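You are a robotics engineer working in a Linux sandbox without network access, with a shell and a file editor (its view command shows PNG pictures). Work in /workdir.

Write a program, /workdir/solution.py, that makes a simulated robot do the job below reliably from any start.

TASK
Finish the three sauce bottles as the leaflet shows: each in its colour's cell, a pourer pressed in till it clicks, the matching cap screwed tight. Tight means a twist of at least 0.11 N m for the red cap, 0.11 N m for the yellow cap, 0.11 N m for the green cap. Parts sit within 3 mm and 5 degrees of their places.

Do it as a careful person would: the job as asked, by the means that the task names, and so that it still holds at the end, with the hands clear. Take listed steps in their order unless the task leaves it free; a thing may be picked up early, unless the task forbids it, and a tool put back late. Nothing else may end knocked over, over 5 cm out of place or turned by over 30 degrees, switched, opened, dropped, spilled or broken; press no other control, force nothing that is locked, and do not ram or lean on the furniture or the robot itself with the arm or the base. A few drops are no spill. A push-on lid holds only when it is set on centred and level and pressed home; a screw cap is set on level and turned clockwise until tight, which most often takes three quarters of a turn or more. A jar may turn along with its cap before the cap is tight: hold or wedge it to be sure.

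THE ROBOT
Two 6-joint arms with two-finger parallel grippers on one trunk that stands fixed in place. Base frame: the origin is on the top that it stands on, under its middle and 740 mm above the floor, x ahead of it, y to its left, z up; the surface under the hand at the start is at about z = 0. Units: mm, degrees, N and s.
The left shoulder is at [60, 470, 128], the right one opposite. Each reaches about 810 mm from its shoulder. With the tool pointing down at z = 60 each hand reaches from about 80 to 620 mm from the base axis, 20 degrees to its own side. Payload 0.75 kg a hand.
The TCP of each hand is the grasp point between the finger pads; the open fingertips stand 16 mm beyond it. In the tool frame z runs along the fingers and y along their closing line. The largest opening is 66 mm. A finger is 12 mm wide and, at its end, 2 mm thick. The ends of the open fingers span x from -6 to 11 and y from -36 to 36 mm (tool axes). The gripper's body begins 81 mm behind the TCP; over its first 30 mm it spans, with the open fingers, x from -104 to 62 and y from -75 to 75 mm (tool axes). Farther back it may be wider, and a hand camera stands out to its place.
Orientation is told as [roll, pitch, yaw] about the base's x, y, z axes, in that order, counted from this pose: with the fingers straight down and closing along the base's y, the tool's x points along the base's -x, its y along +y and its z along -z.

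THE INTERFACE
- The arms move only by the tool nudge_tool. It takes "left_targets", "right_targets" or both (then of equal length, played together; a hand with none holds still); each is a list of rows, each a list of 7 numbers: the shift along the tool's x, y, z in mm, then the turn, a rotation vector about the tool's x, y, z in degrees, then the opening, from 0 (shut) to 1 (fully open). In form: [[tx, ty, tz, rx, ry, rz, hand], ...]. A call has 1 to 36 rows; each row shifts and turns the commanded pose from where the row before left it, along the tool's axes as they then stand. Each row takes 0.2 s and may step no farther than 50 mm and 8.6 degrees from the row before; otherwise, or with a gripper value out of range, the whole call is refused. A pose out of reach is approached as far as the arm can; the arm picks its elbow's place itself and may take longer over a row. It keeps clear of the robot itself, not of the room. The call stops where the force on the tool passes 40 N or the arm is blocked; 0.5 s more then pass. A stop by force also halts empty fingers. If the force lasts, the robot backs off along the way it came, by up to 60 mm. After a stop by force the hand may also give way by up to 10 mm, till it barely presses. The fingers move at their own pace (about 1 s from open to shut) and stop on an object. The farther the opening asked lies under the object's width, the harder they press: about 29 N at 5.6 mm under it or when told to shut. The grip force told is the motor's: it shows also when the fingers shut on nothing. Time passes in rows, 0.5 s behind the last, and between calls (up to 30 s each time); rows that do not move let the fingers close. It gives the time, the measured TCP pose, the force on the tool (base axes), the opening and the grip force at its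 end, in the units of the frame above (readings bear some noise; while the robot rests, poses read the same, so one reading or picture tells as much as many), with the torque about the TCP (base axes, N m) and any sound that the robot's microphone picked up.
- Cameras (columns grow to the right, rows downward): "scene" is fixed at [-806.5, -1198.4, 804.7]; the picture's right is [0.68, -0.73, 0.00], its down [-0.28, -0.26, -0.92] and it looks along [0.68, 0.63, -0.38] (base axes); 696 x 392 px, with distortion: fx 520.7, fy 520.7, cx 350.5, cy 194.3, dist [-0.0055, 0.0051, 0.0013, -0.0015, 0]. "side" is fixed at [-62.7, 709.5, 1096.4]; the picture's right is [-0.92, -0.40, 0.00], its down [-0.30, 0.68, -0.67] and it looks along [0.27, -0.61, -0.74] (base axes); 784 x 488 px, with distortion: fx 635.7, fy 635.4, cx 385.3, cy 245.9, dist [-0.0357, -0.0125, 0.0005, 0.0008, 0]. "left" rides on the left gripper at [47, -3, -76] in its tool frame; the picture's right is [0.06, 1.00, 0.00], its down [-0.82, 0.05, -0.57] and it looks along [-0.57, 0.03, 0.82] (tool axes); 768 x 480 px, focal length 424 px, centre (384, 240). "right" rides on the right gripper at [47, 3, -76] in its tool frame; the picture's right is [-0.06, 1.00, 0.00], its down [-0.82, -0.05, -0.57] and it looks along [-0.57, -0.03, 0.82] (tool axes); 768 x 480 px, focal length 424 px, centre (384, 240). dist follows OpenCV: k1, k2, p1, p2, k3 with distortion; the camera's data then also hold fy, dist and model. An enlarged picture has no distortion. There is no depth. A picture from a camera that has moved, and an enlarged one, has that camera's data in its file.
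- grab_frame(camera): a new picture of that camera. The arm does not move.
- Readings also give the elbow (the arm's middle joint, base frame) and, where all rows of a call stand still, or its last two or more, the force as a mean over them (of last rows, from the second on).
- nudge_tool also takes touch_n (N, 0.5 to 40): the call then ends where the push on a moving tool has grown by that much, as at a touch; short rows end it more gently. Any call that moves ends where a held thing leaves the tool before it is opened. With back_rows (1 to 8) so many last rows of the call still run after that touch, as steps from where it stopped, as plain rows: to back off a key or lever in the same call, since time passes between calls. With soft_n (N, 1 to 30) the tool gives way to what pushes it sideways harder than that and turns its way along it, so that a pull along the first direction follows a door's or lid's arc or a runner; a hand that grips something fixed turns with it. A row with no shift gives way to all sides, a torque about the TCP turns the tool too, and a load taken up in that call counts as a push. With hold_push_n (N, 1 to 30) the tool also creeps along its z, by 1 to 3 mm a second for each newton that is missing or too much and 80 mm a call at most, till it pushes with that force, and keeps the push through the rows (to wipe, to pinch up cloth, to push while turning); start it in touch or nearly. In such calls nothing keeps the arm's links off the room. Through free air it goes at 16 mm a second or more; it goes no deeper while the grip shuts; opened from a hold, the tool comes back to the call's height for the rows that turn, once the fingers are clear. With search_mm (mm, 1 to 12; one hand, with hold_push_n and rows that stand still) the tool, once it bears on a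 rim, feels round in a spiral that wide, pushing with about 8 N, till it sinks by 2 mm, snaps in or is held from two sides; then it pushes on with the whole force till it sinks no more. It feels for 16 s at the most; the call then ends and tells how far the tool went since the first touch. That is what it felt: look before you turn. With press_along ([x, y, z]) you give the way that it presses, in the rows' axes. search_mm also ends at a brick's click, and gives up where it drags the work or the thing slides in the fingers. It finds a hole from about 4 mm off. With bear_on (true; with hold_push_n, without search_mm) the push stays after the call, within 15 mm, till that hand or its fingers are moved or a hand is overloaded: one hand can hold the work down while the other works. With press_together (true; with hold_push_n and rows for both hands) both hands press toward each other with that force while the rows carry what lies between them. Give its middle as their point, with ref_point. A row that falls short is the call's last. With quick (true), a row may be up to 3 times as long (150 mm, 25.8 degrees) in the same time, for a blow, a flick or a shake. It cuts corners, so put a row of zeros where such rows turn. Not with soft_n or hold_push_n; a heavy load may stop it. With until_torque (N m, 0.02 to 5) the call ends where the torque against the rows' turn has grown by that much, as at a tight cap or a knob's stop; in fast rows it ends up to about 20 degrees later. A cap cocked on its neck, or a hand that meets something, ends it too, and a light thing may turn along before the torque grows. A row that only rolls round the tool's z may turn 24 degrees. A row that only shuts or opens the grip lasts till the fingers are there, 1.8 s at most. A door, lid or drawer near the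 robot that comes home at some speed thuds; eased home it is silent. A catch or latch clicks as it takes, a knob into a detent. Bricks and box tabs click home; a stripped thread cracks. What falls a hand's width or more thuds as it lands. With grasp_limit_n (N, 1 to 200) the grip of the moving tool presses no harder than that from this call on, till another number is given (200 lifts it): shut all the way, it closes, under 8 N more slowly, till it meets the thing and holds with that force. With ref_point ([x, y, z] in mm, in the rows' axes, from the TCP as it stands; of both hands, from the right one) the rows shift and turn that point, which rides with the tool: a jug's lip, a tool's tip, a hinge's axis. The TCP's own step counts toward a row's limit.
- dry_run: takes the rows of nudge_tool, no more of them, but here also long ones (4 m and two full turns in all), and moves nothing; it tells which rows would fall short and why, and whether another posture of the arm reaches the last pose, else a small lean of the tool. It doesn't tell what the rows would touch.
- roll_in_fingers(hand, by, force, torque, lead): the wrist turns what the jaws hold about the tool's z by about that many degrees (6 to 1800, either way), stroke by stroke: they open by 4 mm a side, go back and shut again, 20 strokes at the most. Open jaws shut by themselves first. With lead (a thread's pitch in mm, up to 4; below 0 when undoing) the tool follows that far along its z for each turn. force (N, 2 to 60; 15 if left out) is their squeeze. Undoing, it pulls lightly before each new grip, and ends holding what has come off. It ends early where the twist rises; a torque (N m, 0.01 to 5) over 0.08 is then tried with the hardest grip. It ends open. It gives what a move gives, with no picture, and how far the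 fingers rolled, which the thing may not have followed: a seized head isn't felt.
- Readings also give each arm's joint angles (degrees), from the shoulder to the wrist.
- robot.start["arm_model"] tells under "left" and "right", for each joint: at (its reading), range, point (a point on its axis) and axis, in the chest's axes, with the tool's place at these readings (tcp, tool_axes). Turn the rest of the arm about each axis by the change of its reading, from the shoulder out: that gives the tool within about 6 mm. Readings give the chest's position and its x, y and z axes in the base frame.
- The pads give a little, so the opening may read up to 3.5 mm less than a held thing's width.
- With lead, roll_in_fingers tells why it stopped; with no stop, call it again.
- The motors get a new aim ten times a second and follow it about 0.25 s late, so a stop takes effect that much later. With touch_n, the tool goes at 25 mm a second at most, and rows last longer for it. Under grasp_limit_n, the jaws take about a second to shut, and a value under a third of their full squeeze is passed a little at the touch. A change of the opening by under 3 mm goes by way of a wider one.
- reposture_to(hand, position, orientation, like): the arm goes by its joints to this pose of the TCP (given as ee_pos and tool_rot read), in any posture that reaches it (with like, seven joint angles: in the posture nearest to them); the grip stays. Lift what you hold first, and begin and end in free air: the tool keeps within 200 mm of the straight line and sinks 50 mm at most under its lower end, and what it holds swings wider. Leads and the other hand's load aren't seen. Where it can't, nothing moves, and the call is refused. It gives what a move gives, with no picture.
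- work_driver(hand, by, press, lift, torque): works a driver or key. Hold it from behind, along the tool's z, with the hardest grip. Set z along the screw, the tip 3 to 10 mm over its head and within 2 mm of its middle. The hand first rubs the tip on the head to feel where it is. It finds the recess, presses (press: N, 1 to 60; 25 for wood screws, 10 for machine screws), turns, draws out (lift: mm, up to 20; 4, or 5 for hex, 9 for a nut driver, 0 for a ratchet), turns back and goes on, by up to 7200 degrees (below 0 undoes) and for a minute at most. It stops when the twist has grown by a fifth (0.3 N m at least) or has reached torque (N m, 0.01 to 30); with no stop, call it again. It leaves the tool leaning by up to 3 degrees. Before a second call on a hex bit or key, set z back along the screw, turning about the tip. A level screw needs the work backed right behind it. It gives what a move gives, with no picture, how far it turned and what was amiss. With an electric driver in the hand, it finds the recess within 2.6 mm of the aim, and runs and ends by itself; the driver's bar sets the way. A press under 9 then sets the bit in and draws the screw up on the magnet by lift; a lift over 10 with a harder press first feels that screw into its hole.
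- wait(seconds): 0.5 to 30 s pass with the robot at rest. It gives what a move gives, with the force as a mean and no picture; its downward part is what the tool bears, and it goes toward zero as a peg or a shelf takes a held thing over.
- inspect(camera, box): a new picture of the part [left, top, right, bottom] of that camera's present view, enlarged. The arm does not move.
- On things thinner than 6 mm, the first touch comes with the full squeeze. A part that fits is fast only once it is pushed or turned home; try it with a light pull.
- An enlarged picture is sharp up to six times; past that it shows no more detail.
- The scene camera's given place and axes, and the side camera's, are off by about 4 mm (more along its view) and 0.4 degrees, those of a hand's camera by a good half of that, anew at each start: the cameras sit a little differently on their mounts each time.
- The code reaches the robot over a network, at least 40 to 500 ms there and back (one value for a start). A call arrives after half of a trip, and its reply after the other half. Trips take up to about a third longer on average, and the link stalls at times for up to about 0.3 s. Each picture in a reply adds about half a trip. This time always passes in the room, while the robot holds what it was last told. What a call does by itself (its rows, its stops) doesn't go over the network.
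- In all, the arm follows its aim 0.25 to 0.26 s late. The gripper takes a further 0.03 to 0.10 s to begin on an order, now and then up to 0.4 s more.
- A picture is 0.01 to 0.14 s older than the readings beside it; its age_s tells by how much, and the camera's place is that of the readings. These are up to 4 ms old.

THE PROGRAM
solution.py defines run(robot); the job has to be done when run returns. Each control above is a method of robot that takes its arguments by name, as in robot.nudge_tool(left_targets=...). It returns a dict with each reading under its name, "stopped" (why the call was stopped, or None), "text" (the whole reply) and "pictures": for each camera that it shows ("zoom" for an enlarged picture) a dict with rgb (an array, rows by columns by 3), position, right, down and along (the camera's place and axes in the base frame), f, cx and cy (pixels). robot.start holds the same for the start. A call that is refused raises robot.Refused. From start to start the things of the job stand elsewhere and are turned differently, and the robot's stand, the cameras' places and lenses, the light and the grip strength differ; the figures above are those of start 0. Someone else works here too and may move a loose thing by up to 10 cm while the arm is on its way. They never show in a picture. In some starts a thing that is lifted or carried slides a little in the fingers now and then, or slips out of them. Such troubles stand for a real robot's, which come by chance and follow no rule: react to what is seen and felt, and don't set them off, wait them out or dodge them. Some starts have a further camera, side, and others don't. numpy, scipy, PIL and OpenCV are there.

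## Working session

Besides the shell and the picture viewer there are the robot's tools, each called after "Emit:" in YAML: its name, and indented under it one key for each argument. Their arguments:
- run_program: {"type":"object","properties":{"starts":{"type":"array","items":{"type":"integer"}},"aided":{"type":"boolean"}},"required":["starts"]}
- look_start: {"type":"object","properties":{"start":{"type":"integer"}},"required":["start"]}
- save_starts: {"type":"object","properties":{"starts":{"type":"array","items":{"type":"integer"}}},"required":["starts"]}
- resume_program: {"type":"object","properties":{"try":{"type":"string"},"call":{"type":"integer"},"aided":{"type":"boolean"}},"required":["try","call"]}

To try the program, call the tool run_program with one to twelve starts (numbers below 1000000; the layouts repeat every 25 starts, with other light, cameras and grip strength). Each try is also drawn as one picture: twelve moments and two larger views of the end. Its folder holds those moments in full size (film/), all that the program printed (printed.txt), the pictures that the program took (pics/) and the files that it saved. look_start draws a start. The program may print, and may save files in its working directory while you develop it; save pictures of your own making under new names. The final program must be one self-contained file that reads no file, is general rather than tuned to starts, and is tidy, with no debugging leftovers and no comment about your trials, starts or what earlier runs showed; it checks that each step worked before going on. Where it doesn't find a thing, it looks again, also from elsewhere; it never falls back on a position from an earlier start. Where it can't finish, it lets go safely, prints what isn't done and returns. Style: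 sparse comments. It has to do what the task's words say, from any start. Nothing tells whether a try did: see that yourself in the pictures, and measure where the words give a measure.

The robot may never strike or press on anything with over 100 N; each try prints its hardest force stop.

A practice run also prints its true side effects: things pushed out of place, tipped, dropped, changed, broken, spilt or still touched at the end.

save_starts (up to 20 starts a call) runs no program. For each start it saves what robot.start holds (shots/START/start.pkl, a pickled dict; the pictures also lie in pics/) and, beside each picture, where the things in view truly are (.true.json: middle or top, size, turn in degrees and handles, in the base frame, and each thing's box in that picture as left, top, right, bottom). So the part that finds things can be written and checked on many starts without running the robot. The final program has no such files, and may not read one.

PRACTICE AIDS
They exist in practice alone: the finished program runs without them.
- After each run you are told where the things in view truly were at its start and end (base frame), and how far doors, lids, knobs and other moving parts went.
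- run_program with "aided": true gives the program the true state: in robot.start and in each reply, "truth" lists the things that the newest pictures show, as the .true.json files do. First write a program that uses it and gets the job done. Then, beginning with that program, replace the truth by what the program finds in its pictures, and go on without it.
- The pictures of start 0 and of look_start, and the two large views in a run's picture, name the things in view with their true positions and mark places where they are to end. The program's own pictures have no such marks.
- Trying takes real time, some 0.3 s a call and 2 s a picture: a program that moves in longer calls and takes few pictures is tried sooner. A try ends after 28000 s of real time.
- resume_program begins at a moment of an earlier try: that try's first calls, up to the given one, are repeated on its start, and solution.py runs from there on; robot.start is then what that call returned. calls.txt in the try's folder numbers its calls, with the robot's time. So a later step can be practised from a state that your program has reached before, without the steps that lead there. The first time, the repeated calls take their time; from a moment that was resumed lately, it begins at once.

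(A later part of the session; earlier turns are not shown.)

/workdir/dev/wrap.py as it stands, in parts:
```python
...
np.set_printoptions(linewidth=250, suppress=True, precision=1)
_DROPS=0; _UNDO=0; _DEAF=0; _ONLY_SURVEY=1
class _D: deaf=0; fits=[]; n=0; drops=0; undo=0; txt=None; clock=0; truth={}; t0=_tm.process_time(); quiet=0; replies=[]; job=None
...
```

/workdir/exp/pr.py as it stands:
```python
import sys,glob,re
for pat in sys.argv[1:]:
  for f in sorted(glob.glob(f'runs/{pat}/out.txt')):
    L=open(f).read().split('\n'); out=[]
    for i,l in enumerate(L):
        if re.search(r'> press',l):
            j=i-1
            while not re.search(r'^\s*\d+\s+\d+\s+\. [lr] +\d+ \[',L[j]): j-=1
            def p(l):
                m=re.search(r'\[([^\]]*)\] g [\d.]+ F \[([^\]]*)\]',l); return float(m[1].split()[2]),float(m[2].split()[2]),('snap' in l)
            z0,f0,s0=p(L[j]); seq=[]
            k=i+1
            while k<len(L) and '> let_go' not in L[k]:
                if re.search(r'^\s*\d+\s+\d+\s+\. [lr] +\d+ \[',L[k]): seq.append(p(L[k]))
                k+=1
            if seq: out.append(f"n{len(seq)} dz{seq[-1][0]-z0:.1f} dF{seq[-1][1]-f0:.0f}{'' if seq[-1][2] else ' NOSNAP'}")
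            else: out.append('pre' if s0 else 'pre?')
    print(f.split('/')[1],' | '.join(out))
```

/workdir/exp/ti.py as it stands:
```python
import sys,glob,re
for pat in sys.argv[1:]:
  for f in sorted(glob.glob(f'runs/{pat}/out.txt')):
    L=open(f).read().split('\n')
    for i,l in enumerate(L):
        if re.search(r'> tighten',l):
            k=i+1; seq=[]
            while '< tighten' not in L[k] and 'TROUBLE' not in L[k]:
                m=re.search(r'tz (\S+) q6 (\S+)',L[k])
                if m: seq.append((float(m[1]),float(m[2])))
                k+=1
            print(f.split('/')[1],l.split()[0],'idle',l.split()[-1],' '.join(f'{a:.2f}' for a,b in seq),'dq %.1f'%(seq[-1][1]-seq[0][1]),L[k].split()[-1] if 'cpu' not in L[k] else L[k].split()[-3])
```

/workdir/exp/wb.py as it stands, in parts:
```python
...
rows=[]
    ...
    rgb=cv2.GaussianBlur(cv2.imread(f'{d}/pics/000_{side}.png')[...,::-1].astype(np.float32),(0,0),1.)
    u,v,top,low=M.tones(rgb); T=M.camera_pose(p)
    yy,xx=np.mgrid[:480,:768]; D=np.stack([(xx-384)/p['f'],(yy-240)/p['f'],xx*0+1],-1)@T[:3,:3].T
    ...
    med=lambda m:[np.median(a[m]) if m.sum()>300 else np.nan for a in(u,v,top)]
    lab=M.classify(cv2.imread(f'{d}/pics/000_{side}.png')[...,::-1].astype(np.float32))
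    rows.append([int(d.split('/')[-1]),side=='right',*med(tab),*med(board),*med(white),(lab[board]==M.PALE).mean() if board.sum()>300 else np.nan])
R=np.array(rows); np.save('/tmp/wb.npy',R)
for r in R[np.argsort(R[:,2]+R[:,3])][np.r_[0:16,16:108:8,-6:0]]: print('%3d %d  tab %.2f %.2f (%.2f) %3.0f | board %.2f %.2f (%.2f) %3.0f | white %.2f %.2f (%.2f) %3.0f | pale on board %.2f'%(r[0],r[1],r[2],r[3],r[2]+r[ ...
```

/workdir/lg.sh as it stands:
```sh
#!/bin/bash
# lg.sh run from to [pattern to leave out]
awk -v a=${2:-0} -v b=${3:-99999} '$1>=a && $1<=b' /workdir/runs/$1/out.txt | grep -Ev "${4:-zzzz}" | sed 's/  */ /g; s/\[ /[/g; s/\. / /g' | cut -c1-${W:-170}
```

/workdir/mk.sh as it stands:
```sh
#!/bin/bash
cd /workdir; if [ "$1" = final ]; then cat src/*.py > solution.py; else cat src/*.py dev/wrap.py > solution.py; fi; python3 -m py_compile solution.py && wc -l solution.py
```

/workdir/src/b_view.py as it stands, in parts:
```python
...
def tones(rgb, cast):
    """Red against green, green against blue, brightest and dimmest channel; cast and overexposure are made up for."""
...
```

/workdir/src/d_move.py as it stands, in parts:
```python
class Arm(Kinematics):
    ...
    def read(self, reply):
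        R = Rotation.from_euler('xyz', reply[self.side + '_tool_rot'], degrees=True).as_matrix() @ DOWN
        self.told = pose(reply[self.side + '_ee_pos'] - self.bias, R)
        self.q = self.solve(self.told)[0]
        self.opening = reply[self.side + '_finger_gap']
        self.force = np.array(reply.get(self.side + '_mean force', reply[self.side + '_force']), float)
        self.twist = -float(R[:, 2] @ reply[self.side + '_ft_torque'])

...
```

```bash
cd /workdir; python3 - <<'E'
p='/workdir/exp/wb.py'; s=open(p).read()
s=s.replace("M.tones(rgb)","M.tones(rgb,(1.,1.))").replace("astype(np.float32))\n    rows","astype(np.float32),(1.,1.))\n    rows")
s=s.replace("    rows.append([","""    raw=cv2.imread(f'{d}/pics/000_{side}.png').astype(np.float32); g=raw[...,1]
    noise=np.median(abs(g-cv2.GaussianBlur(g,(0,0),2))[tab])*1.48 if tab.sum()>300 else np.nan
    G=lambda s:(lambda a:np.hypot(cv2.Sobel(a,-1,1,0),cv2.Sobel(a,-1,0,1)))(cv2.GaussianBlur(g,(0,0),s))
    g1,g3=G(.6),G(3); m=(g3>np.percentile(g3,98)); sharp=np.median(cv2.dilate(g1,np.ones((5,5)))[m]/g3[m])
    rows.append([""").replace("else np.nan])\nR=","else np.nan,noise,sharp,(raw.max(2)>252).mean()])\nR=")
s=s[:s.index('for r in R[')]+"""
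for name,k in (('cast',R[:,2]+R[:,3]),('u-v',R[:,2]-R[:,3]),('top',R[:,4]),('noise',R[:,12]),('sharp',R[:,13]),('burnt',R[:,14])):
    ok=~np.isnan(k); o=np.argsort(k[ok]); Q=R[ok][o]; kk=k[ok][o]; f=lambda I:' '.join('%d%s:%.2f'%(Q[i,0],'lr'[int(Q[i,1])],kk[i]) for i in I)
    print(name,'low',f(range(5)),'| med %.2f |'%np.median(kk),'high',f(range(-5,0)))
"""
open(p,'w').write(s)
E
OMP_NUM_THREADS=1 python3 exp/wb.py
```

```text
cast low 104r:0.73 274l:0.80 8l:0.82 224r:0.82 265r:0.83 | med 0.98 | high 220l:1.06 37r:1.07 205r:1.09 233r:1.11 222r:1.14
u-v low 2r:-0.13 9r:-0.11 202r:-0.10 224l:-0.10 6l:-0.10 | med -0.05 | high 205r:0.01 265l:0.01 205l:0.01 39r:0.01 265r:0.03
top low 258l:89.70 231l:93.32 201l:93.94 222l:99.22 216l:99.24 | med 135.65 | high 37l:178.55 224r:181.68 233r:182.71 19l:198.07 0r:204.37
noise low 216l:0.79 5l:0.79 255l:0.81 29l:0.81 242l:0.81 | med 0.94 | high 264l:1.20 253r:1.21 240r:1.23 15r:1.24 265r:1.25
sharp low 271l:2.76 16r:2.76 213l:2.77 37r:2.78 230r:2.78 | med 3.62 | high 36r:4.30 249l:4.32 0l:4.32 224r:4.32 256l:4.33
burnt low 3r:0.00 3l:0.00 2r:0.00 2l:0.00 6l:0.00 | med 0.00 | high 260l:0.14 235r:0.14 0r:0.14 11l:0.14 233r:0.19
```

```bash
cd /workdir; sed -i 's/_ONLY_SURVEY=1/_ONLY_SURVEY=0/' dev/wrap.py; grep -n '^_DROPS' dev/wrap.py; ./mk.sh; awk 'length>120{print FILENAME": "FNR}' src/*.py
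```

```text
6:_DROPS=0; _UNDO=0; _DEAF=0; _ONLY_SURVEY=0
2221 solution.py
```

Emit:
run_program:
  starts: [104,222,258,231,233,224,265,271,213,230,274,235]
  aided: true

```text
start 104: the program ran to its end; ended at 929 s after 463 calls; force stops 0; side effects: none; picture: runs/029_start104/film.png
truly, at the start (base frame, mm): marble caddy middle [261.0, -10.0, 23.0], turned -160.0 degrees; red sauce bottle middle [347.0, 141.0, 56.0], turned -119.0 degrees; yellow sauce bottle middle [249.0, 340.0, 66.0], turned -62.0 degrees; green sauce bottle middle [158.0, 241.0, 56.0], turned -30.0 degrees; white pourer middle [441.0, 22.0, 12.0], turned 136.0 degrees; red cap middle [382.0, -323.0, 18.0], turned -7.0 degrees; white pourer middle [427.0, 116.0, 12.0], turned -168.0 degrees; yellow cap middle [239.0, -286.0, 18.0], turned -90.0 degrees; white pourer middle [283.0, -142.0, 22.0], turned 72.0 degrees; green cap middle [515.0, -191.0, 18.0], turned 139.0 degrees; cap board middle [340.0, -190.0, 10.0], turned -90.0 degrees; bottle board middle [339.0, 304.0, 5.0], turned -91.0 degrees; pepper sauce leaflet middle [595.0, 84.0, 133.0], turned -85.0 degrees
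truly, at the end (base frame, mm): marble caddy middle [261.0, -10.0, 23.0], turned -160.0 degrees; red sauce bottle middle [332.0, 17.0, 68.0], turned -161.0 degrees; yellow sauce bottle middle [261.0, -10.0, 68.0], turned 19.0 degrees; green sauce bottle middle [190.0, -36.0, 68.0], turned -72.0 degrees; white pourer middle [261.0, -10.0, 127.0], turned 90.0 degrees; red cap middle [332.0, 17.0, 126.0], turned 173.0 degrees; white pourer middle [332.0, 17.0, 127.0], turned 173.0 degrees; yellow cap middle [261.0, -10.0, 126.0], turned 59.0 degrees; white pourer middle [190.0, -36.0, 127.0], turned 122.0 degrees; green cap middle [190.0, -36.0, 126.0], turned -73.0 degrees; blue dish cloth middle [331.0, -472.0, 19.0]; bottle board middle [339.0, 304.0, 5.0], turned -91.0 degrees; red napkin middle [351.0, 609.0, 13.0]; cap board middle [340.0, -190.0, 10.0], turned -90.0 degrees
All three bottles are finished.
463 calls

start 222: the program ran to its end; ended at 1250 s after 556 calls; force stops 0; side effects: none; picture: runs/029_start222/film.png
truly, at the start (base frame, mm): marble caddy middle [317.0, 7.0, 23.0], turned -91.0 degrees; red sauce bottle middle [189.0, 111.0, 56.0], turned -32.0 degrees; yellow sauce bottle middle [312.0, 172.0, 56.0], turned 175.0 degrees; green sauce bottle middle [142.0, 310.0, 21.0], turned 41.0 degrees; white pourer middle [423.0, 75.0, 12.0], turned 52.0 degrees; red cap middle [200.0, -277.0, 18.0], turned -163.0 degrees; white pourer middle [401.0, -65.0, 12.0], turned 45.0 degrees; yellow cap middle [385.0, -354.0, 15.0], turned -5.0 degrees; white pourer middle [436.0, -126.0, 12.0], turned 68.0 degrees; green cap middle [225.0, -18.0, 18.0], turned 27.0 degrees; cap board middle [340.0, -240.0, 10.0],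 turned -90.0 degrees; bottle board middle [342.0, 310.0, 5.0], turned -93.0 degrees; pepper sauce leaflet middle [569.0, -11.0, 133.0], turned -90.0 degrees; blue dish cloth middle [331.0, -522.0, 19.0]
truly, at the end (base frame, mm): marble caddy middle [317.0, 7.0, 23.0], turned -91.0 degrees; red sauce bottle middle [319.0, 83.0, 68.0], turned -93.0 degrees; yellow sauce bottle middle [317.0, 7.0, 68.0], turned 176.0 degrees; green sauce bottle middle [315.0, -69.0, 68.0], turned 177.0 degrees; white pourer middle [319.0, 83.0, 127.0], turned 35.0 degrees; red cap middle [319.0, 83.0, 126.0], turned 33.0 degrees; white pourer middle [317.0, 7.0, 127.0], turned -48.0 degrees; yellow cap middle [317.0, 7.0, 126.0], turned -12.0 degrees; white pourer middle [315.0, -69.0, 127.0], turned -58.0 degrees; green cap middle [315.0, -69.0, 126.0], turned 82.0 degrees; blue dish cloth middle [331.0, -522.0, 19.0]; red napkin middle [351.0, 560.0, 13.0]; bottle board middle [342.0, 310.0, 5.0], turned -93.0 degrees; cap board middle [340.0, -240.0, 10.0], turned -90.0 degrees
All three bottles are finished.
556 calls

start 258: the program ran to its end; ended at 1253 s after 552 calls; force stops 0; side effects: none; picture: runs/029_start258/film.png
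truly, at the start (base frame, mm): marble caddy middle [306.0, 36.0, 23.0], turned -178.0 degrees; red sauce bottle middle [329.0, 182.0, 56.0], turned 137.0 degrees; yellow sauce bottle middle [216.0, 139.0, 56.0], turned -173.0 degrees; green sauce bottle middle [390.0, 292.0, 21.0], turned -169.0 degrees; white pourer middle [385.0, -43.0, 12.0], turned -80.0 degrees; red cap middle [286.0, -107.0, 28.0], turned 99.0 degrees; white pourer middle [173.0, -58.0, 12.0], turned 4.0 degrees; yellow cap middle [397.0, -268.0, 18.0], turned -65.0 degrees; white pourer middle [293.0, -223.0, 22.0], turned 146.0 degrees; green cap middle [403.0, 127.0, 18.0], turned 122.0 degrees; cap board middle [318.0, -153.0, 10.0], turned -89.0 degrees; pepper sauce leaflet middle [587.0, 96.0, 133.0], turned -89.0 degrees; blue dish cloth middle [331.0, -422.0, 19.0]; bottle board middle [400.0, 421.0, 5.0], turned -81.0 degrees
truly, at the end (base frame, mm): marble caddy middle [307.0, 36.0, 23.0], turned -178.0 degrees; red sauce bottle middle [382.0, 39.0, 68.0], turned 180.0 degrees; yellow sauce bottle middle [307.0, 37.0, 68.0], turned 91.0 degrees; green sauce bottle middle [231.0, 34.0, 68.0], turned 91.0 degrees; white pourer middle [382.0, 39.0, 127.0], turned -64.0 degrees; red cap middle [382.0, 39.0, 126.0], turned 2.0 degrees; white pourer middle [307.0, 37.0, 127.0], turned 24.0 degrees; yellow cap middle [307.0, 37.0, 126.0], turned -4.0 degrees; white pourer middle [231.0, 34.0, 127.0], turned 140.0 degrees; green cap middle [231.0, 34.0, 126.0], turned -87.0 degrees; blue dish cloth middle [331.0, -422.0, 19.0]; bottle board middle [400.0, 421.0, 5.0], turned -81.0 degrees; red napkin middle [351.0, 660.0, 13.0]; cap board middle [318.0, -153.0, 10.0], turned -89.0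 degrees
bottle of the yellow cell: it slipped out of the fingers
All three bottles are finished.
552 calls

start 231: the program ran to its end; ended at 1067 s after 515 calls; force stops 0; side effects: none; picture: runs/029_start231/film.png
truly, at the start (base frame, mm): marble caddy middle [310.0, 120.0, 23.0], turned -90.0 degrees; red sauce bottle middle [355.0, 512.0, 28.0], turned 178.0 degrees; yellow sauce bottle middle [400.0, 197.0, 56.0], turned 35.0 degrees; green sauce bottle middle [178.0, 192.0, 56.0], turned -21.0 degrees; white pourer middle [180.0, -147.0, 12.0], turned -42.0 degrees; red cap middle [274.0, -212.0, 28.0], turned -48.0 degrees; white pourer middle [422.0, -234.0, 12.0], turned 121.0 degrees; yellow cap middle [417.0, 125.0, 18.0], turned -47.0 degrees; white pourer middle [183.0, 14.0, 12.0], turned -125.0 degrees; green cap middle [332.0, -36.0, 18.0], turned 142.0 degrees; cap board middle [340.0, -140.0, 10.0], turned -90.0 degrees; bottle board middle [322.0, 371.0, 5.0], turned -91.0 degrees; pepper sauce leaflet middle [595.0, 135.0, 133.0], turned -91.0 degrees; blue dish cloth middle [331.0, -422.0, 19.0]
truly, at the end (base frame, mm): marble caddy middle [310.0, 120.0, 23.0], turned -90.0 degrees; red sauce bottle middle [310.0, 196.0, 68.0], turned 89.0 degrees; yellow sauce bottle middle [310.0, 120.0, 68.0], turned -2.0 degrees; green sauce bottle middle [310.0, 44.0, 68.0], turned -2.0 degrees; white pourer middle [310.0, 120.0, 127.0], turned -45.0 degrees; red cap middle [310.0, 196.0, 126.0], turned -168.0 degrees; yellow cap middle [310.0, 120.0, 126.0], turned 97.0 degrees; white pourer middle [310.0, 196.0, 127.0], turned -103.0 degrees; green cap middle [310.0, 44.0, 126.0], turned -7.0 degrees;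 blue dish cloth middle [331.0, -422.0, 19.0]; bottle board middle [322.0, 371.0, 5.0], turned -91.0 degrees; red napkin middle [351.0, 660.0, 13.0]; cap board middle [340.0, -140.0, 10.0], turned -90.0 degrees
All three bottles are finished.
515 calls

start 233: the program ran to its end; ended at 1118 s after 531 calls; force stops 0; side effects: none; picture: runs/029_start233/film.png
truly, at the start (base frame, mm): marble caddy middle [306.0, 36.0, 23.0], turned -178.0 degrees; red sauce bottle middle [329.0, 182.0, 56.0], turned 137.0 degrees; yellow sauce bottle middle [216.0, 139.0, 56.0], turned -173.0 degrees; green sauce bottle middle [390.0, 292.0, 21.0], turned -169.0 degrees; white pourer middle [385.0, -43.0, 12.0], turned -80.0 degrees; red cap middle [285.0, -107.0, 28.0], turned 99.0 degrees; white pourer middle [173.0, -58.0, 12.0], turned 4.0 degrees; yellow cap middle [397.0, -268.0, 18.0], turned -65.0 degrees; white pourer middle [293.0, -223.0, 22.0], turned 146.0 degrees; green cap middle [403.0, 127.0, 18.0], turned 122.0 degrees; cap board middle [318.0, -153.0, 10.0], turned -89.0 degrees; pepper sauce leaflet middle [587.0, 96.0, 133.0], turned -89.0 degrees; blue dish cloth middle [331.0, -422.0, 19.0]; bottle board middle [400.0, 421.0, 5.0], turned -81.0 degrees
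truly, at the end (base frame, mm): marble caddy middle [307.0, 36.0, 23.0], turned -178.0 degrees; red sauce bottle middle [383.0, 39.0, 68.0], turned 90.0 degrees; yellow sauce bottle middle [307.0, 36.0, 68.0], turned -90.0 degrees; green sauce bottle middle [231.0, 34.0, 68.0], turned 90.0 degrees; white pourer middle [383.0, 39.0, 127.0], turned -76.0 degrees; red cap middle [383.0, 39.0, 126.0], turned -15.0 degrees; white pourer middle [307.0, 36.0, 127.0], turned 30.0 degrees; yellow cap middle [307.0, 36.0, 126.0], turned -53.0 degrees; white pourer middle [231.0, 34.0, 127.0], turned 164.0 degrees; green cap middle [231.0, 34.0, 126.0], turned -92.0 degrees; blue dish cloth middle [331.0, -422.0, 19.0]; bottle board middle [400.0, 421.0, 5.0], turned -81.0 degrees; red napkin middle [351.0, 659.0, 13.0]; cap board middle [318.0, -153.0, 10.0], turned -89.0 degrees
bottle of the green cell: it is not before the fingers
bottle of the green cell: it is not where it was
All three bottles are finished.
531 calls

start 224: the program ran to its end; ended at 948 s after 508 calls; force stops 0; side effects: none; picture: runs/029_start224/film.png
truly, at the start (base frame, mm): marble caddy middle [320.0, -74.0, 23.0], turned 101.0 degrees; red sauce bottle middle [253.0, 138.0, 56.0], turned -91.0 degrees; yellow sauce bottle middle [182.0, 58.0, 56.0], turned 69.0 degrees; green sauce bottle middle [417.0, 58.0, 21.0], turned -124.0 degrees; white pourer middle [392.0, -273.0, 22.0], turned -151.0 degrees; red cap middle [468.0, -275.0, 18.0], turned -9.0 degrees; white pourer middle [463.0, -339.0, 12.0], turned 117.0 degrees; yellow cap middle [211.0, -45.0, 18.0], turned -22.0 degrees; white pourer middle [492.0, -383.0, 12.0], turned 133.0 degrees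; green cap middle [194.0, -226.0, 18.0], turned -102.0 degrees; blue dish cloth middle [331.0, -572.0, 19.0]; bottle board middle [332.0, 207.0, 5.0], turned -95.0 degrees; cap board middle [340.0, -290.0, 10.0], turned -90.0 degrees; pepper sauce leaflet middle [588.0, 3.0, 133.0], turned -90.0 degrees
truly, at the end (base frame, mm): marble caddy middle [320.0, -73.0, 23.0], turned 101.0 degrees; red sauce bottle middle [335.0, -148.0, 68.0], turned -81.0 degrees; yellow sauce bottle middle [320.0, -74.0, 68.0], turned 100.0 degrees; green sauce bottle middle [307.0, 1.0, 68.0], turned 11.0 degrees; white pourer middle [307.0, 1.0, 127.0], turned 131.0 degrees; red cap middle [335.0, -148.0, 126.0], turned 28.0 degrees; white pourer middle [320.0, -74.0, 127.0], turned 170.0 degrees; yellow cap middle [320.0, -74.0, 126.0], turned 25.0 degrees; white pourer middle [335.0, -148.0, 127.0], turned 175.0 degrees; green cap middle [307.0, 1.0, 126.0], turned 80.0 degrees; red napkin middle [351.0, 509.0, 13.0]; blue dish cloth middle [331.0, -572.0, 19.0]; cap board middle [340.0, -290.0, 10.0], turned -90.0 degrees; bottle board middle [332.0, 207.0, 5.0], turned -95.0 degrees
All three bottles are finished.
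508 calls

start 265: the program ran to its end; ended at 1269 s after 561 calls; force stops 0; side effects: none; picture: runs/029_start265/film.png
truly, at the start (base frame, mm): marble caddy middle [386.0, -144.0, 23.0], turned 77.0 degrees; red sauce bottle middle [317.0, -14.0, 21.0], turned -91.0 degrees; yellow sauce bottle middle [368.0, 188.0, 56.0], turned 91.0 degrees; green sauce bottle middle [245.0, 4.0, 56.0], turned 145.0 degrees; white pourer middle [272.0, -94.0, 12.0], turned 176.0 degrees; red cap middle [200.0, -473.0, 18.0], turned -149.0 degrees; white pourer middle [302.0, -320.0, 22.0], turned 2.0 degrees; yellow cap middle [206.0, -351.0, 18.0], turned -17.0 degrees; white pourer middle [391.0, -397.0, 22.0], turned 4.0 degrees; green cap middle [206.0, -203.0, 18.0], turned -105.0 degrees; red napkin middle [351.0, 410.0, 13.0]; cap board middle [340.0, -390.0, 10.0], turned -90.0 degrees; pepper sauce leaflet middle [594.0, -143.0, 133.0], turned -91.0 degrees
truly, at the end (base frame, mm): marble caddy middle [386.0, -143.0, 23.0], turned 77.0 degrees; red sauce bottle middle [369.0, -218.0, 68.0], turned -15.0 degrees; yellow sauce bottle middle [386.0, -144.0, 68.0], turned -15.0 degrees; green sauce bottle middle [404.0, -70.0, 68.0], turned 167.0 degrees; white pourer middle [404.0, -70.0, 127.0], turned 165.0 degrees; red cap middle [369.0, -218.0, 126.0], turned 45.0 degrees; white pourer middle [386.0, -144.0, 127.0], turned 27.0 degrees; yellow cap middle [386.0, -144.0, 126.0], turned 169.0 degrees; white pourer middle [369.0, -218.0, 127.0], turned 10.0 degrees; green cap middle [404.0, -70.0, 126.0], turned 38.0 degrees; red napkin middle [351.0, 410.0, 13.0]; cap board middle [340.0, -390.0, 10.0], turned -90.0 degrees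; blue dish cloth middle [331.0, -672.0, 19.0]; bottle board middle [340.0, 110.0, 5.0], turned -90.0 degrees
cap of the red cell: the fingers did not get round it
cap of the red cell: the fingers did not get round it
All three bottles are finished.
561 calls

start 271: the program ran to its end; ended at 1074 s after 572 calls; force stops 0; side effects: none; picture: runs/029_start271/film.png
truly, at the start (base frame, mm): marble caddy middle [328.0, -57.0, 23.0], turned -88.0 degrees; red sauce bottle middle [260.0, 201.0, 66.0], turned 9.0 degrees; yellow sauce bottle middle [390.0, 343.0, 21.0], turned 1.0 degrees; green sauce bottle middle [315.0, 292.0, 56.0], turned 160.0 degrees; white pourer middle [243.0, -107.0, 12.0], turned -82.0 degrees; red cap middle [207.0, -229.0, 18.0], turned -7.0 degrees; white pourer middle [392.0, -368.0, 12.0], turned 103.0 degrees; yellow cap middle [443.0, -412.0, 18.0], turned 89.0 degrees; white pourer middle [360.0, -264.0, 22.0], turned -15.0 degrees; green cap middle [177.0, -168.0, 18.0], turned -152.0 degrees; cap board middle [338.0, -283.0, 10.0], turned -88.0 degrees; bottle board middle [338.0, 207.0, 5.0], turned -88.0 degrees; pepper sauce leaflet middle [590.0, 2.0, 133.0], turned -89.0 degrees; blue dish cloth middle [331.0, -572.0, 19.0]
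truly, at the end (base frame, mm): marble caddy middle [328.0, -56.0, 23.0], turned -88.0 degrees; red sauce bottle middle [326.0, 20.0, 68.0], turned 0.0 degrees; yellow sauce bottle middle [328.0, -56.0, 68.0], turned -90.0 degrees; green sauce bottle middle [331.0, -132.0, 68.0], turned 92.0 degrees; white pourer middle [326.0, 20.0, 127.0], turned -30.0 degrees; red cap middle [326.0, 20.0, 126.0], turned -25.0 degrees; white pourer middle [331.0, -132.0, 127.0], turned 56.0 degrees; yellow cap middle [328.0, -56.0, 126.0], turned -59.0 degrees; white pourer middle [328.0, -56.0, 127.0], turned 86.0 degrees; green cap middle [331.0, -132.0, 126.0], turned -39.0 degrees; blue dish cloth middle [331.0, -572.0, 19.0]; red napkin middle [351.0, 510.0, 13.0]; cap board middle [338.0, -283.0, 10.0], turned -88.0 degrees; bottle board middle [338.0, 207.0, 5.0], turned -88.0 degrees
cap of the green cell: it is not before the fingers
cap of the green cell: it is not where it was
All three bottles are finished.
572 calls

start 213: the program ran to its end; ended at 1157 s after 562 calls; force stops 0; side effects: none; picture: runs/029_start213/film.png
truly, at the start (base frame, mm): marble caddy middle [257.0, 18.0, 23.0], turned -53.0 degrees; red sauce bottle middle [294.0, 299.0, 56.0], turned 111.0 degrees; yellow sauce bottle middle [550.0, 210.0, 21.0], turned -105.0 degrees; green sauce bottle middle [192.0, 271.0, 56.0], turned 61.0 degrees; white pourer middle [508.0, -305.0, 12.0], turned 139.0 degrees; red cap middle [419.0, -181.0, 15.0], turned 88.0 degrees; white pourer middle [206.0, -283.0, 12.0], turned -51.0 degrees; yellow cap middle [195.0, -198.0, 18.0], turned 133.0 degrees; white pourer middle [354.0, -164.0, 12.0], turned -4.0 degrees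; green cap middle [194.0, -350.0, 18.0], turned 75.0 degrees; bottle board middle [339.0, 208.0, 5.0], turned -89.0 degrees; cap board middle [361.0, -290.0, 10.0], turned -96.0 degrees; pepper sauce leaflet middle [600.0, -62.0, 133.0], turned -92.0 degrees
truly, at the end (base frame, mm): marble caddy middle [258.0, 18.0, 23.0], turned -53.0 degrees; red sauce bottle middle [212.0, 78.0, 68.0], turned 126.0 degrees; yellow sauce bottle middle [258.0, 17.0, 68.0], turned 127.0 degrees; green sauce bottle middle [304.0, -43.0, 68.0], turned 35.0 degrees; white pourer middle [304.0, -43.0, 127.0], turned -80.0 degrees; red cap middle [212.0, 78.0, 126.0], turned 98.0 degrees; white pourer middle [258.0, 17.0, 127.0], turned 100.0 degrees; yellow cap middle [258.0, 17.0, 126.0], turned -78.0 degrees; white pourer middle [212.0, 78.0, 127.0], turned 50.0 degrees; green cap middle [304.0, -43.0, 126.0], turned -107.0 degrees; red napkin middle [351.0, 510.0, 13.0]; blue dish cloth middle [331.0, -572.0, 19.0]; cap board middle [361.0, -290.0, 10.0], turned -96.0 degrees; bottle board middle [339.0, 208.0, 5.0], turned -89.0 degrees
pourer of the yellow cell: it is not before the fingers
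pourer of the yellow cell: it is not where it was
All three bottles are finished.
562 calls

start 230: the program ran to its end; ended at 1052 s after 527 calls; force stops 0; side effects: none; picture: runs/029_start230/film.png
truly, at the start (base frame, mm): marble caddy middle [276.0, -102.0, 23.0], turned 177.0 degrees; red sauce bottle middle [278.0, 258.0, 66.0], turned 162.0 degrees; yellow sauce bottle middle [385.0, 390.0, 21.0], turned -129.0 degrees; green sauce bottle middle [433.0, -34.0, 56.0], turned -177.0 degrees; white pourer middle [325.0, -21.0, 12.0], turned 116.0 degrees; red cap middle [350.0, -279.0, 28.0], turned -58.0 degrees; white pourer middle [182.0, -224.0, 12.0], turned 161.0 degrees; yellow cap middle [212.0, 12.0, 18.0], turned 107.0 degrees; white pourer middle [200.0, -304.0, 12.0], turned 26.0 degrees; green cap middle [506.0, -307.0, 18.0], turned 13.0 degrees; cap board middle [350.0, -259.0, 10.0], turned -95.0 degrees; pepper sauce leaflet middle [597.0, -13.0, 133.0], turned -94.0 degrees; bottle board middle [340.0, 260.0, 5.0], turned -90.0 degrees; blue dish cloth middle [331.0, -522.0, 19.0]
truly, at the end (base frame, mm): marble caddy middle [276.0, -102.0, 23.0], turned 177.0 degrees; red sauce bottle middle [352.0, -105.0, 68.0], turned -5.0 degrees; yellow sauce bottle middle [276.0, -102.0, 68.0], turned 176.0 degrees; green sauce bottle middle [200.0, -98.0, 68.0], turned 85.0 degrees; white pourer middle [200.0, -98.0, 127.0], turned 100.0 degrees; red cap middle [352.0, -105.0, 126.0], turned 115.0 degrees; white pourer middle [276.0, -102.0, 127.0], turned 165.0 degrees; yellow cap middle [276.0, -102.0, 126.0], turned -128.0 degrees; white pourer middle [352.0, -105.0, 127.0], turned 26.0 degrees; green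 cap middle [200.0, -98.0, 126.0], turned 138.0 degrees; blue dish cloth middle [331.0, -522.0, 19.0]; red napkin middle [351.0, 559.0, 13.0]; cap board middle [350.0, -259.0, 10.0], turned -95.0 degrees; bottle board middle [340.0, 260.0, 5.0], turned -90.0 degrees
truly, parts that move: white praline box right lid wing turns from 90 (shut) to 0 (open) degrees: 0 at the start, 0 to 0 on the way, 0 at the end; white praline box right back ear turns from 90 (shut) to 0 (open) degrees: 0 at the start, 0 to 0 on the way, 0 at the end; white praline box right side turns from 90 (shut) to 0 (open) degrees: 0 at the start, 0 to 0 on the way, 0 at the end
All three bottles are finished.
527 calls

start 274: the program ran to its end; ended at 1041 s after 551 calls; force stops 1, the hardest at 40 N; side effects: none; picture: runs/029_start274/film.png
truly, at the start (base frame, mm): marble caddy middle [320.0, -74.0, 23.0], turned 101.0 degrees; red sauce bottle middle [253.0, 138.0, 56.0], turned -91.0 degrees; yellow sauce bottle middle [182.0, 58.0, 56.0], turned 69.0 degrees; green sauce bottle middle [417.0, 58.0, 21.0], turned -124.0 degrees; white pourer middle [392.0, -273.0, 22.0], turned -151.0 degrees; red cap middle [468.0, -275.0, 18.0], turned -9.0 degrees; white pourer middle [463.0, -339.0, 12.0], turned 117.0 degrees; yellow cap middle [211.0, -45.0, 18.0], turned -22.0 degrees; white pourer middle [492.0, -383.0, 12.0], turned 133.0 degrees; green cap middle [194.0, -226.0, 18.0], turned -102.0 degrees; red napkin middle [351.0, 509.0, 13.0]; cap board middle [340.0, -290.0, 10.0], turned -90.0 degrees; bottle board middle [332.0, 207.0, 5.0], turned -95.0 degrees; blue dish cloth middle [331.0, -572.0, 19.0]
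truly, at the end (base frame, mm): marble caddy middle [321.0, -73.0, 23.0], turned 101.0 degrees; red sauce bottle middle [334.0, -148.0, 68.0], turned -80.0 degrees; yellow sauce bottle middle [320.0, -74.0, 68.0], turned 101.0 degrees; green sauce bottle middle [307.0, 1.0, 68.0], turned 9.0 degrees; white pourer middle [307.0, 1.0, 127.0], turned 118.0 degrees; red cap middle [334.0, -148.0, 126.0], turned 23.0 degrees; white pourer middle [320.0, -74.0, 127.0], turned 177.0 degrees; yellow cap middle [320.0, -74.0, 126.0], turned 15.0 degrees; white pourer middle [334.0, -148.0, 127.0], turned 175.0 degrees; green cap middle [307.0, 1.0, 126.0], turned 82.0 degrees; red napkin middle [351.0, 509.0, 13.0]; blue dish cloth middle [331.0, -572.0, 19.0]; cap board middle [340.0, -290.0, 10.0], turned -90.0 degrees; bottle board middle [332.0, 207.0, 5.0], turned -95.0 degrees
All three bottles are finished.
551 calls

start 235: the program ran to its end; ended at 1023 s after 512 calls; force stops 0; side effects: none; picture: runs/029_start235/film.png
truly, at the start (base frame, mm): marble caddy middle [386.0, 25.0, 23.0], turned 91.0 degrees; red sauce bottle middle [196.0, 125.0, 56.0], turned 82.0 degrees; yellow sauce bottle middle [342.0, 243.0, 66.0], turned -18.0 degrees; green sauce bottle middle [516.0, 288.0, 56.0], turned 79.0 degrees; white pourer middle [408.0, -267.0, 22.0], turned -1.0 degrees; red cap middle [291.0, -366.0, 18.0], turned -34.0 degrees; white pourer middle [395.0, -218.0, 22.0], turned 65.0 degrees; yellow cap middle [184.0, -225.0, 18.0], turned -55.0 degrees; white pourer middle [262.0, -22.0, 12.0], turned 2.0 degrees; green cap middle [438.0, -135.0, 18.0], turned -27.0 degrees; cap board middle [340.0, -240.0, 10.0], turned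 -90.0 degrees; bottle board middle [340.0, 260.0, 5.0], turned -90.0 degrees; pepper sauce leaflet middle [613.0, 4.0, 133.0], turned -89.0 degrees; blue dish cloth middle [331.0, -522.0, 19.0]
truly, at the end (base frame, mm): marble caddy middle [386.0, 24.0, 23.0], turned 91.0 degrees; red sauce bottle middle [387.0, -51.0, 68.0], turned 89.0 degrees; yellow sauce bottle middle [386.0, 24.0, 68.0], turned -92.0 degrees; green sauce bottle middle [386.0, 100.0, 68.0], turned -1.0 degrees; white pourer middle [387.0, -51.0, 127.0], turned 18.0 degrees; red cap middle [387.0, -51.0, 126.0], turned 149.0 degrees; white pourer middle [386.0, 24.0, 127.0], turned 90.0 degrees; yellow cap middle [386.0, 24.0, 126.0], turned -81.0 degrees; white pourer middle [386.0, 100.0, 127.0], turned 19.0 degrees; green cap middle [386.0, 100.0, 126.0], turned 127.0 degrees; blue dish cloth middle [331.0, -522.0, 19.0]; red napkin middle [351.0, 560.0, 13.0]; bottle board middle [340.0, 260.0, 5.0], turned -90.0 degrees; cap board middle [340.0, -240.0, 10.0], turned -90.0 degrees
All three bottles are finished.
512 calls
```

```bash
cd /workdir; n=$(grep '>>' runs/029_start274/out.txt | grep -i 'force' | head -1 | awk '{print $1}'); echo $n; W=230 ./lg.sh 029_start274 $((n-7)) $((n+5)) 'caddy'; echo; grep 'advance TROUBLE' runs/029_start265/out.txt runs/029_start258/out.txt; python3 exp/pr.py '029*'; python3 exp/ti.py '029*' | awk '{print $1,$2,"idle",$4,$(NF-5),$(NF-4),$(NF-3),$NF}' | awk '($6+$7)/2-$4<.24'
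```

```text
113
 106 194  r 7 [250.8 117 135.4] g 59.8 F [0.4 -2.3 2.7] tz 0.03 q6 -20.6
 106 194 settle 5 [-0.9 -0.2 0.5 0.1 -0.1 0.2]
 107 198  r 15 [255.2 142.2 67.4] g 59.8 F [-6.8 -22.4 -0.5] tz 0.04 q6 -20.5
 108 199  r 2 [250.2 144.8 70 ] g 59.8 F [2.8 5.5 2.9] tz 0.06 q6 -20.0
 109 200  r 3 [250 144.9 70 ] g 41.5 F [-2.3 -10.3 0.2] tz 0.02 q6 -19.8
 109 200 > lift right
 110 202 truth red sauce bottle [249.0, 136.0, 76.0] -91.0 1
 110 202  r 7 [247.7 143.6 89.9] g 41.5 F [-3.2 -10 -9.3] tz 0.01 q6 -19.2
 111 202 hold T[30.3 0 65 ] z[-38 -0 -92.] share 0.44 [-0.1 0 0.4 -0 -0.1 0 ]
 111 202 < lift v111 
 111 202 > enter right T[333.3 -145.5 83.9] z[-7 37 -92.]
 111 202 > line_up right T[333.3 -145.5 83.9] z[-7 37 -92.]
 112 202 hold T[30.1 -0.1 65.1] z[-38 0 -93.] share 0.44 [-0.1 -0.1 0.1 0.1 -0.1 0.1]
 113 205 truth red sauce bottle [245.0, 117.0, 99.0] -91.0 3
 113 205  r 11 [243.8 124.7 112.4] g 41.5 F [-8.5 -23.3 -6.2] tz 0.07 q6 -19.3 >> stopped in row 3 (right hand): the force on the tool passed its limit at 40 N (the readings are from after the stop); the commanded pose is now the 
 114 207 truth red sauce bottle [244.0, 120.0, 123.0] -91.0 3
 114 207  r 5 [242.9 127.8 136.4] g 41.5 F [-4.9 -13.8 -6.6] tz 0.0 q6 -17.9
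 115 211 truth red sauce bottle [423.0, -117.0, 175.0] -79.0 1
 115 211  r 17 [422.6 -111.8 187.3] g 41.5 F [17.3 15.1 1 ] tz 0.1 q6 -65.7
 116 211 hold T[30.2 -0.1 65.1] z[-38 0 -93.] share 0.42 [0 -0 0.1 0.1 -0 -0.1]
 116 211 < sight_place T[333.4 -148.6 11.9] z[0 -0 100.] 
 117 213 truth red sauce bottle [431.0, -86.0, 138.0] -79.0 1
 117 213  r 3 [430.5 -81.5 151.3] g 41.5 F [-13.5 -11.5 -5.4] tz 0.14 q6 -65.1
 118 213 hold T[30.2 -0.5 65.1] z[-38 1 -93.] share 0.42 [-0 -0.4 -0 0.4 -0 0.2]
 118 213 < sight_place T[333.7 -149.2 11.9] z[-0 -0 100.] 

runs/029_start265/out.txt: 479  1073 !  advance TROUBLE the fingers did not get round it
runs/029_start265/out.txt: 493  1101 !  advance TROUBLE the fingers did not get round it
runs/029_start258/out.txt:  71   161 !  advance TROUBLE it slipped out of the fingers
029_start104 n1 dz-0.5 dF2 | n1 dz-1.6 dF5 | n2 dz-4.5 dF3
029_start213 n1 dz-2.9 dF4 | pre | n3 dz-7.0 dF0
029_start222 n1 dz-1.8 dF2 | n2 dz-2.9 dF8 | n1 dz-3.2 dF-0
029_start224 n1 dz-2.1 dF6 | pre | n1 dz-2.1 dF4
029_start230 n2 dz-5.3 dF-1 | n2 dz-2.9 dF5 | n1 dz-1.4 dF5
029_start231 n2 dz-3.4 dF5 | n2 dz-3.2 dF7 | n3 dz-5.5 dF3
029_start233 n1 dz-1.0 dF7 | n1 dz-2.6 dF5 | n1 dz-5.0 dF-0
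029_start235 n1 dz-2.2 dF4 | n1 dz-1.5 dF4 | n3 dz-4.6 dF8
029_start258 n1 dz-1.4 dF8 | n6 dz-14.4 dF7 | n2 dz-3.9 dF8
029_start265 n1 dz-3.3 dF3 | n2 dz-3.6 dF8 | n1 dz-1.9 dF6
029_start271 n1 dz-1.3 dF7 | pre | n2 dz-5.6 dF3
029_start274 n1 dz-1.4 dF-1 | n4 dz-2.6 dF4 | n1 dz-1.1 dF3
029_start104 318 idle 0.05 0.25 0.23 0.28 True
029_start222 365 idle 0.07 0.16 0.19 0.21 False
029_start224 358 idle 0.04 0.19 0.19 0.23 True
029_start224 486 idle 0.04 0.16 0.17 0.22 True
029_start231 493 idle 0.05 0.25 0.27 0.29 True
029_start258 534 idle 0.05 0.24 0.20 0.33 True
029_start271 373 idle 0.04 0.21 0.21 0.20 False
029_start274 385 idle 0.06 0.20 0.27 0.25 True
029_start274 529 idle 0.04 0.19 0.25 0.18 True
```

```bash
cd /workdir; W=140 ./lg.sh 029_start265 468 506 'caddy|hollow' | head -64; echo; W=140 ./lg.sh 029_start258 66 86 'caddy' | head -40
```

```text
 468 1051 best cap ('0.87', array([0.2, -0.1, 1.8, 0.7, 0.4, 1 ]), 'T[210.6 -470.6 2.7] z[-0 -0 100.]')
 468 1051 < examine [v464 v466 v468] 
 468 1051 < choose [right hold(slant 0 w 31 [0 0 22.7]) T[210.5 -470.6 25.4] z[0 0 -100.]] 
 468 1051 > take right rcap[211 -471 20.] t0 hold(slant 0 w 31 [0 0 22.7]) T[210.5 -470.6 25.4] z[0 0 -100.] [v464 v466 v468]
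 469 1053  r 6 [198.4 -478.5 82.1] g 46.5 F [10.1 2.7 1.5] tz 0.0 q6 -28.2
 470 1053 fit cap 4 share 0.86 last 0.81 [-0.4 -0.5 -0.1 -0.1 0.1 -0.9]
 471 1056  r 7 [200.1 -478.7 69.7] g 46.5 F [0.7 1.4 3.4] tz -0.07 q6 -31.5
 472 1058  r 7 [198.3 -480.5 69.3] g 46.5 F [-5.5 0.4 3.3] tz -0.02 q6 -31.7
 473 1060  r 7 [200.8 -478.7 68.2] g 46.5 F [-3.8 1.7 6.8] tz -0.02 q6 -31.4
 474 1063  r 7 [201.8 -478.2 68 ] g 46.5 F [-2.4 -2.6 8.4] tz 0.01 q6 -31.2
 475 1065  r 7 [199.2 -480.3 69.2] g 46.5 F [6.3 -0.4 2.3] tz -0.02 q6 -32.3
 476 1067  r 7 [200.7 -479.6 70.1] g 46.5 F [-2.5 -1.5 9 ] tz 0.06 q6 -31.7
 477 1070  r 7 [201 -479.5 69.1] g 46.5 F [-0.5 -1.6 6.1] tz 0.02 q6 -31.6
 478 1072  r 7 [200.8 -478.9 68.1] g 46.5 F [-2 0 6.7] tz 0.04 q6 -31.7
 478 1072 settle 8 [1.8 -1.1 2.9 -0.1 -0.8 0.2]
 479 1073  r 9 [200.6 -478.9 67.9] g 46.5 F [-1.8 -0.9 6.6] tz 0.05 q6 -31.7
 479 1073 ! take TROUBLE the fingers did not get round it
 479 1073 ! advance TROUBLE the fingers did not get round it
 479 1073 > free_hands rcap[210 -471 20.] t0
 480 1074  r 2 [200.3 -478.8 67.7] g 46.5 F [-2 -1.3 6.1] tz 0.04 q6 -31.7
 481 1076  r 2 [199.9 -479.1 66.1] g 55.0 F [-5.6 -0.8 3.5] tz 0.13 q6 -31.4
 482 1078  r 7 [199 -479.1 105.1] g 55.0 F [4 -1.3 -8.7] tz 0.1 q6 -31.6
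 482 1078 > advance rcap[210 -471 20.] t0
 482 1078 < choose [right hold(slant 0 w 31 [0 0 22.7]) T[210.2 -471.1 25.3] z[0 0 -100.]] 
 482 1078 > examine right rcap[210 -471 20.] t0
 483 1080  r 4 [201.6 -482.7 129.1] g 65.8 F [-9 -2.6 -4.3] tz -0.02 q6 -23.0
 485 1084  r 13 [224.5 -462.5 125.4] g 65.8 F [-9.5 0.2 -4.1] tz 0.06 q6 58.1
 487 1088  r 13 [212.8 -490.9 121.3] g 65.8 F [9.4 -4.5 1 ] tz 0.16 q6 107.8
 488 1088 best cap ('0.86', array([0.7, 0.5, -0.1, 0.1, -0.2, 0.6]), 'T[210.8 -470.6 2.5] z[-0 -0 100.]')
 488 1088 < examine [v484 v486 v488] 
 488 1088 < choose [right hold(slant 0 w 31 [0 0 22.7]) T[210.7 -470.7 25.2] z[0 0 -100.]] 
 488 1088 > take right rcap[211 -471 20.] t0 hold(slant 0 w 31 [0 0 22.7]) T[210.7 -470.7 25.2] z[0 0 -100.] [v484 v486 v488]
 489 1094  r 21 [197.1 -478.6 76.8] g 46.8 F [-1.3 0.8 6.4] tz -0.01 q6 23.2
 490 1094 fit cap 4 share 0.87 last 0.82 [-1.1 -0.1 0.2 0.1 0.3 0.5]
 491 1097  r 7 [201.9 -475.9 65.4] g 46.8 F [-2.7 0 7.3] tz 0.01 q6 24.5
 492 1100  r 7 [199.6 -476.8 64.8] g 46.8 F [-1.7 -1.5 8.1] tz 0.06 q6 24.3
 492 1100 settle 2 [0.7 0.3 -0.6 0 -0 -0.1]
 493 1101  r 8 [199.4 -476.5 62.3] g 46.8 F [-0.9 -2.8 7.8] tz 0.09 q6 24.4
 493 1101 ! take TROUBLE the fingers did not get round it
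 493 1101 ! advance TROUBLE the fingers did not get round it
 493 1101 > free_hands rcap[210 -471 20.] t0
 494 1102  r 2 [199.2 -476.4 61.9] g 46.8 F [-1.9 -2.4 8 ] tz 0.03 q6 24.4
 495 1104  r 2 [200.1 -474.9 61.7] g 54.1 F [-0.8 2.4 4.8] tz 0.05 q6 24.2
 496 1106  r 7 [197 -478 97.9] g 54.6 F [3.8 1.2 -8.9] tz -0.05 q6 23.4
 496 1106 > advance rcap[210 -471 20.] t0
 496 1106 < choose [right hold(slant 0 w 31 [0 0 22.7]) T[209.7 -470.7 25.4] z[0 0 -100.]] 
 496 1106 > examine right rcap[210 -471 20.] t0
 497 1108  r 4 [195.5 -478.6 128 ] g 65.6 F [-7.9 2.9 -4.6] tz -0.02 q6 20.6
 499 1112  r 13 [222.7 -482.9 122.2] g 65.6 F [-7.1 2.4 -0.8] tz 0.1 q6 89.8
 501 1115  r 9 [224.2 -460.6 126.5] g 65.6 F [-9.5 -1.4 -4.2] tz -0.11 q6 58.3
 502 1115 best cap ('0.88', array([1.2, 0.4, -0.1, 0.3, -0.5, -0.7]), 'T[211 -470.3 2.6] z[-1 -1 100.]')
 502 1115 < examine [v498 v500 v502] 
 502 1115 < choose [right hold(slant 0 w 31 [0 0 22.7]) T[210.8 -470.4 25.3] z[1 1 -100.]] 
 502 1115 > take right rcap[211 -470 20.] t0 hold(slant 0 w 31 [0 0 22.7]) T[210.8 -470.4 25.3] z[1 1 -100.] [v498 v500 v502]
 503 1119  r 10 [198.8 -477.3 78 ] g 46.7 F [7.6 -0.7 2.4] tz -0.07 q6 -1.7
 504 1119 fit cap 4 share 0.88 last 0.82 [-0.9 -0.9 0.4 -0.3 0.4 1.1]
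 505 1122  r 7 [199 -476.6 65.8] g 46.7 F [-2.7 -0.6 7.5] tz 0.04 q6 -1.3
 506 1124  r 7 [198.1 -477.2 65.6] g 46.7 F [-0.9 -0.6 7.9] tz 0.08 q6 -1.1
 506 1124 settle 2 [-0.8 0.5 -0.3 -0.1 0.3 0.1]

 66 152  l 14 [214.6 136.7 70.4] g 59.9 F [-1.5 -1 5.5] tz -0.01 q6 -14.9
 67 154  l 3 [214.8 137 68.7] g 41.5 F [-3.2 3.2 1.4] tz -0.01 q6 -15.0
 67 154 > lift left
 68 156 truth yellow sauce bottle [217.0, 140.0, 84.0] -173.0 0
 68 156  l 7 [214.4 137.2 97 ] g 41.5 F [2 -1.4 -11 ] tz -0.01 q6 -14.8
 69 156 hold T[1.9 0.2 68.6] z[0 -0 -100.] share 0.59 [-0.8 0.2 -1.4 -0.1 -0.1 0.1]
 69 156 < lift v69 
 69 156 > enter left T[306.7 35.2 80.9] z[-0 0 -100.]
 69 156 > line_up left T[306.7 35.2 80.9] z[-0 0 -100.]
 70 156 hold T[1.8 0.2 68.5] z[0 -0 -100.] share 0.60 [-0.1 0 -0.1 0 -0.1 0 ]
 71 161 truth yellow sauce bottle [272.0, 154.0, 54.0] -160.0 43
 71 161  l 6 [218.2 47.4 183.9] g 0.0 F [1.7 -0.8 0.7] tz 0.01 q6 -15.6 >> stopped in row 6 (left hand): the held thing left the tool; the c
 71 161 ! line_up TROUBLE it slipped out of the fingers
 71 161 ! enter TROUBLE it slipped out of the fingers
 71 161 ! advance TROUBLE it slipped out of the fingers
 71 161 > free_hands ybottle
 72 163  l 2 [218.2 47.5 183.8] g 0.0 F [1.1 -1.3 1.1] tz -0.03 q6 -15.6
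 73 165  l 2 [218.2 47.5 183.8] g 59.7 F [0.6 0.7 -1.1] tz 0.02 q6 -15.6
 74 167  l 7 [218.8 46.6 221.3] g 59.7 F [-5.1 15.1 -8.3] tz -0.02 q6 -15.6
 74 167 > advance ybottle
 74 167 > find_again ybottle
 74 167 > find_seat left ybottle
 75 169  l 5 [288.3 68.2 215.5] g 65.8 F [-7.6 11 -4.5] tz 0.0 q6 2.6
 77 175  l 22 [262 -1.2 205.5] g 65.8 F [2 -4.9 5.1] tz 0.05 q6 166.0
 79 177  l 5 [301 34.1 225.8] g 65.8 F [10 -16.5 5.6] tz -0.03 q6 150.2
 80 177 top bottle share 0.25 [0.9 -3.3 -1.5]
 80 177 < find_seat False 
 81 180  l 4 [211.4 23.9 251.4] g 65.8 F [6 -12.4 3.5] tz 0.03 q6 151.7
 83 185  l 17 [204.6 163.8 226.4] g 65.8 F [6.2 -10.3 2.5] tz 0.13 q6 14.3
 85 190  l 17 [367.6 97.6 193.7] g 65.8 F [-12.4 11.5 -6 ] tz 0.08 q6 -109.5
```

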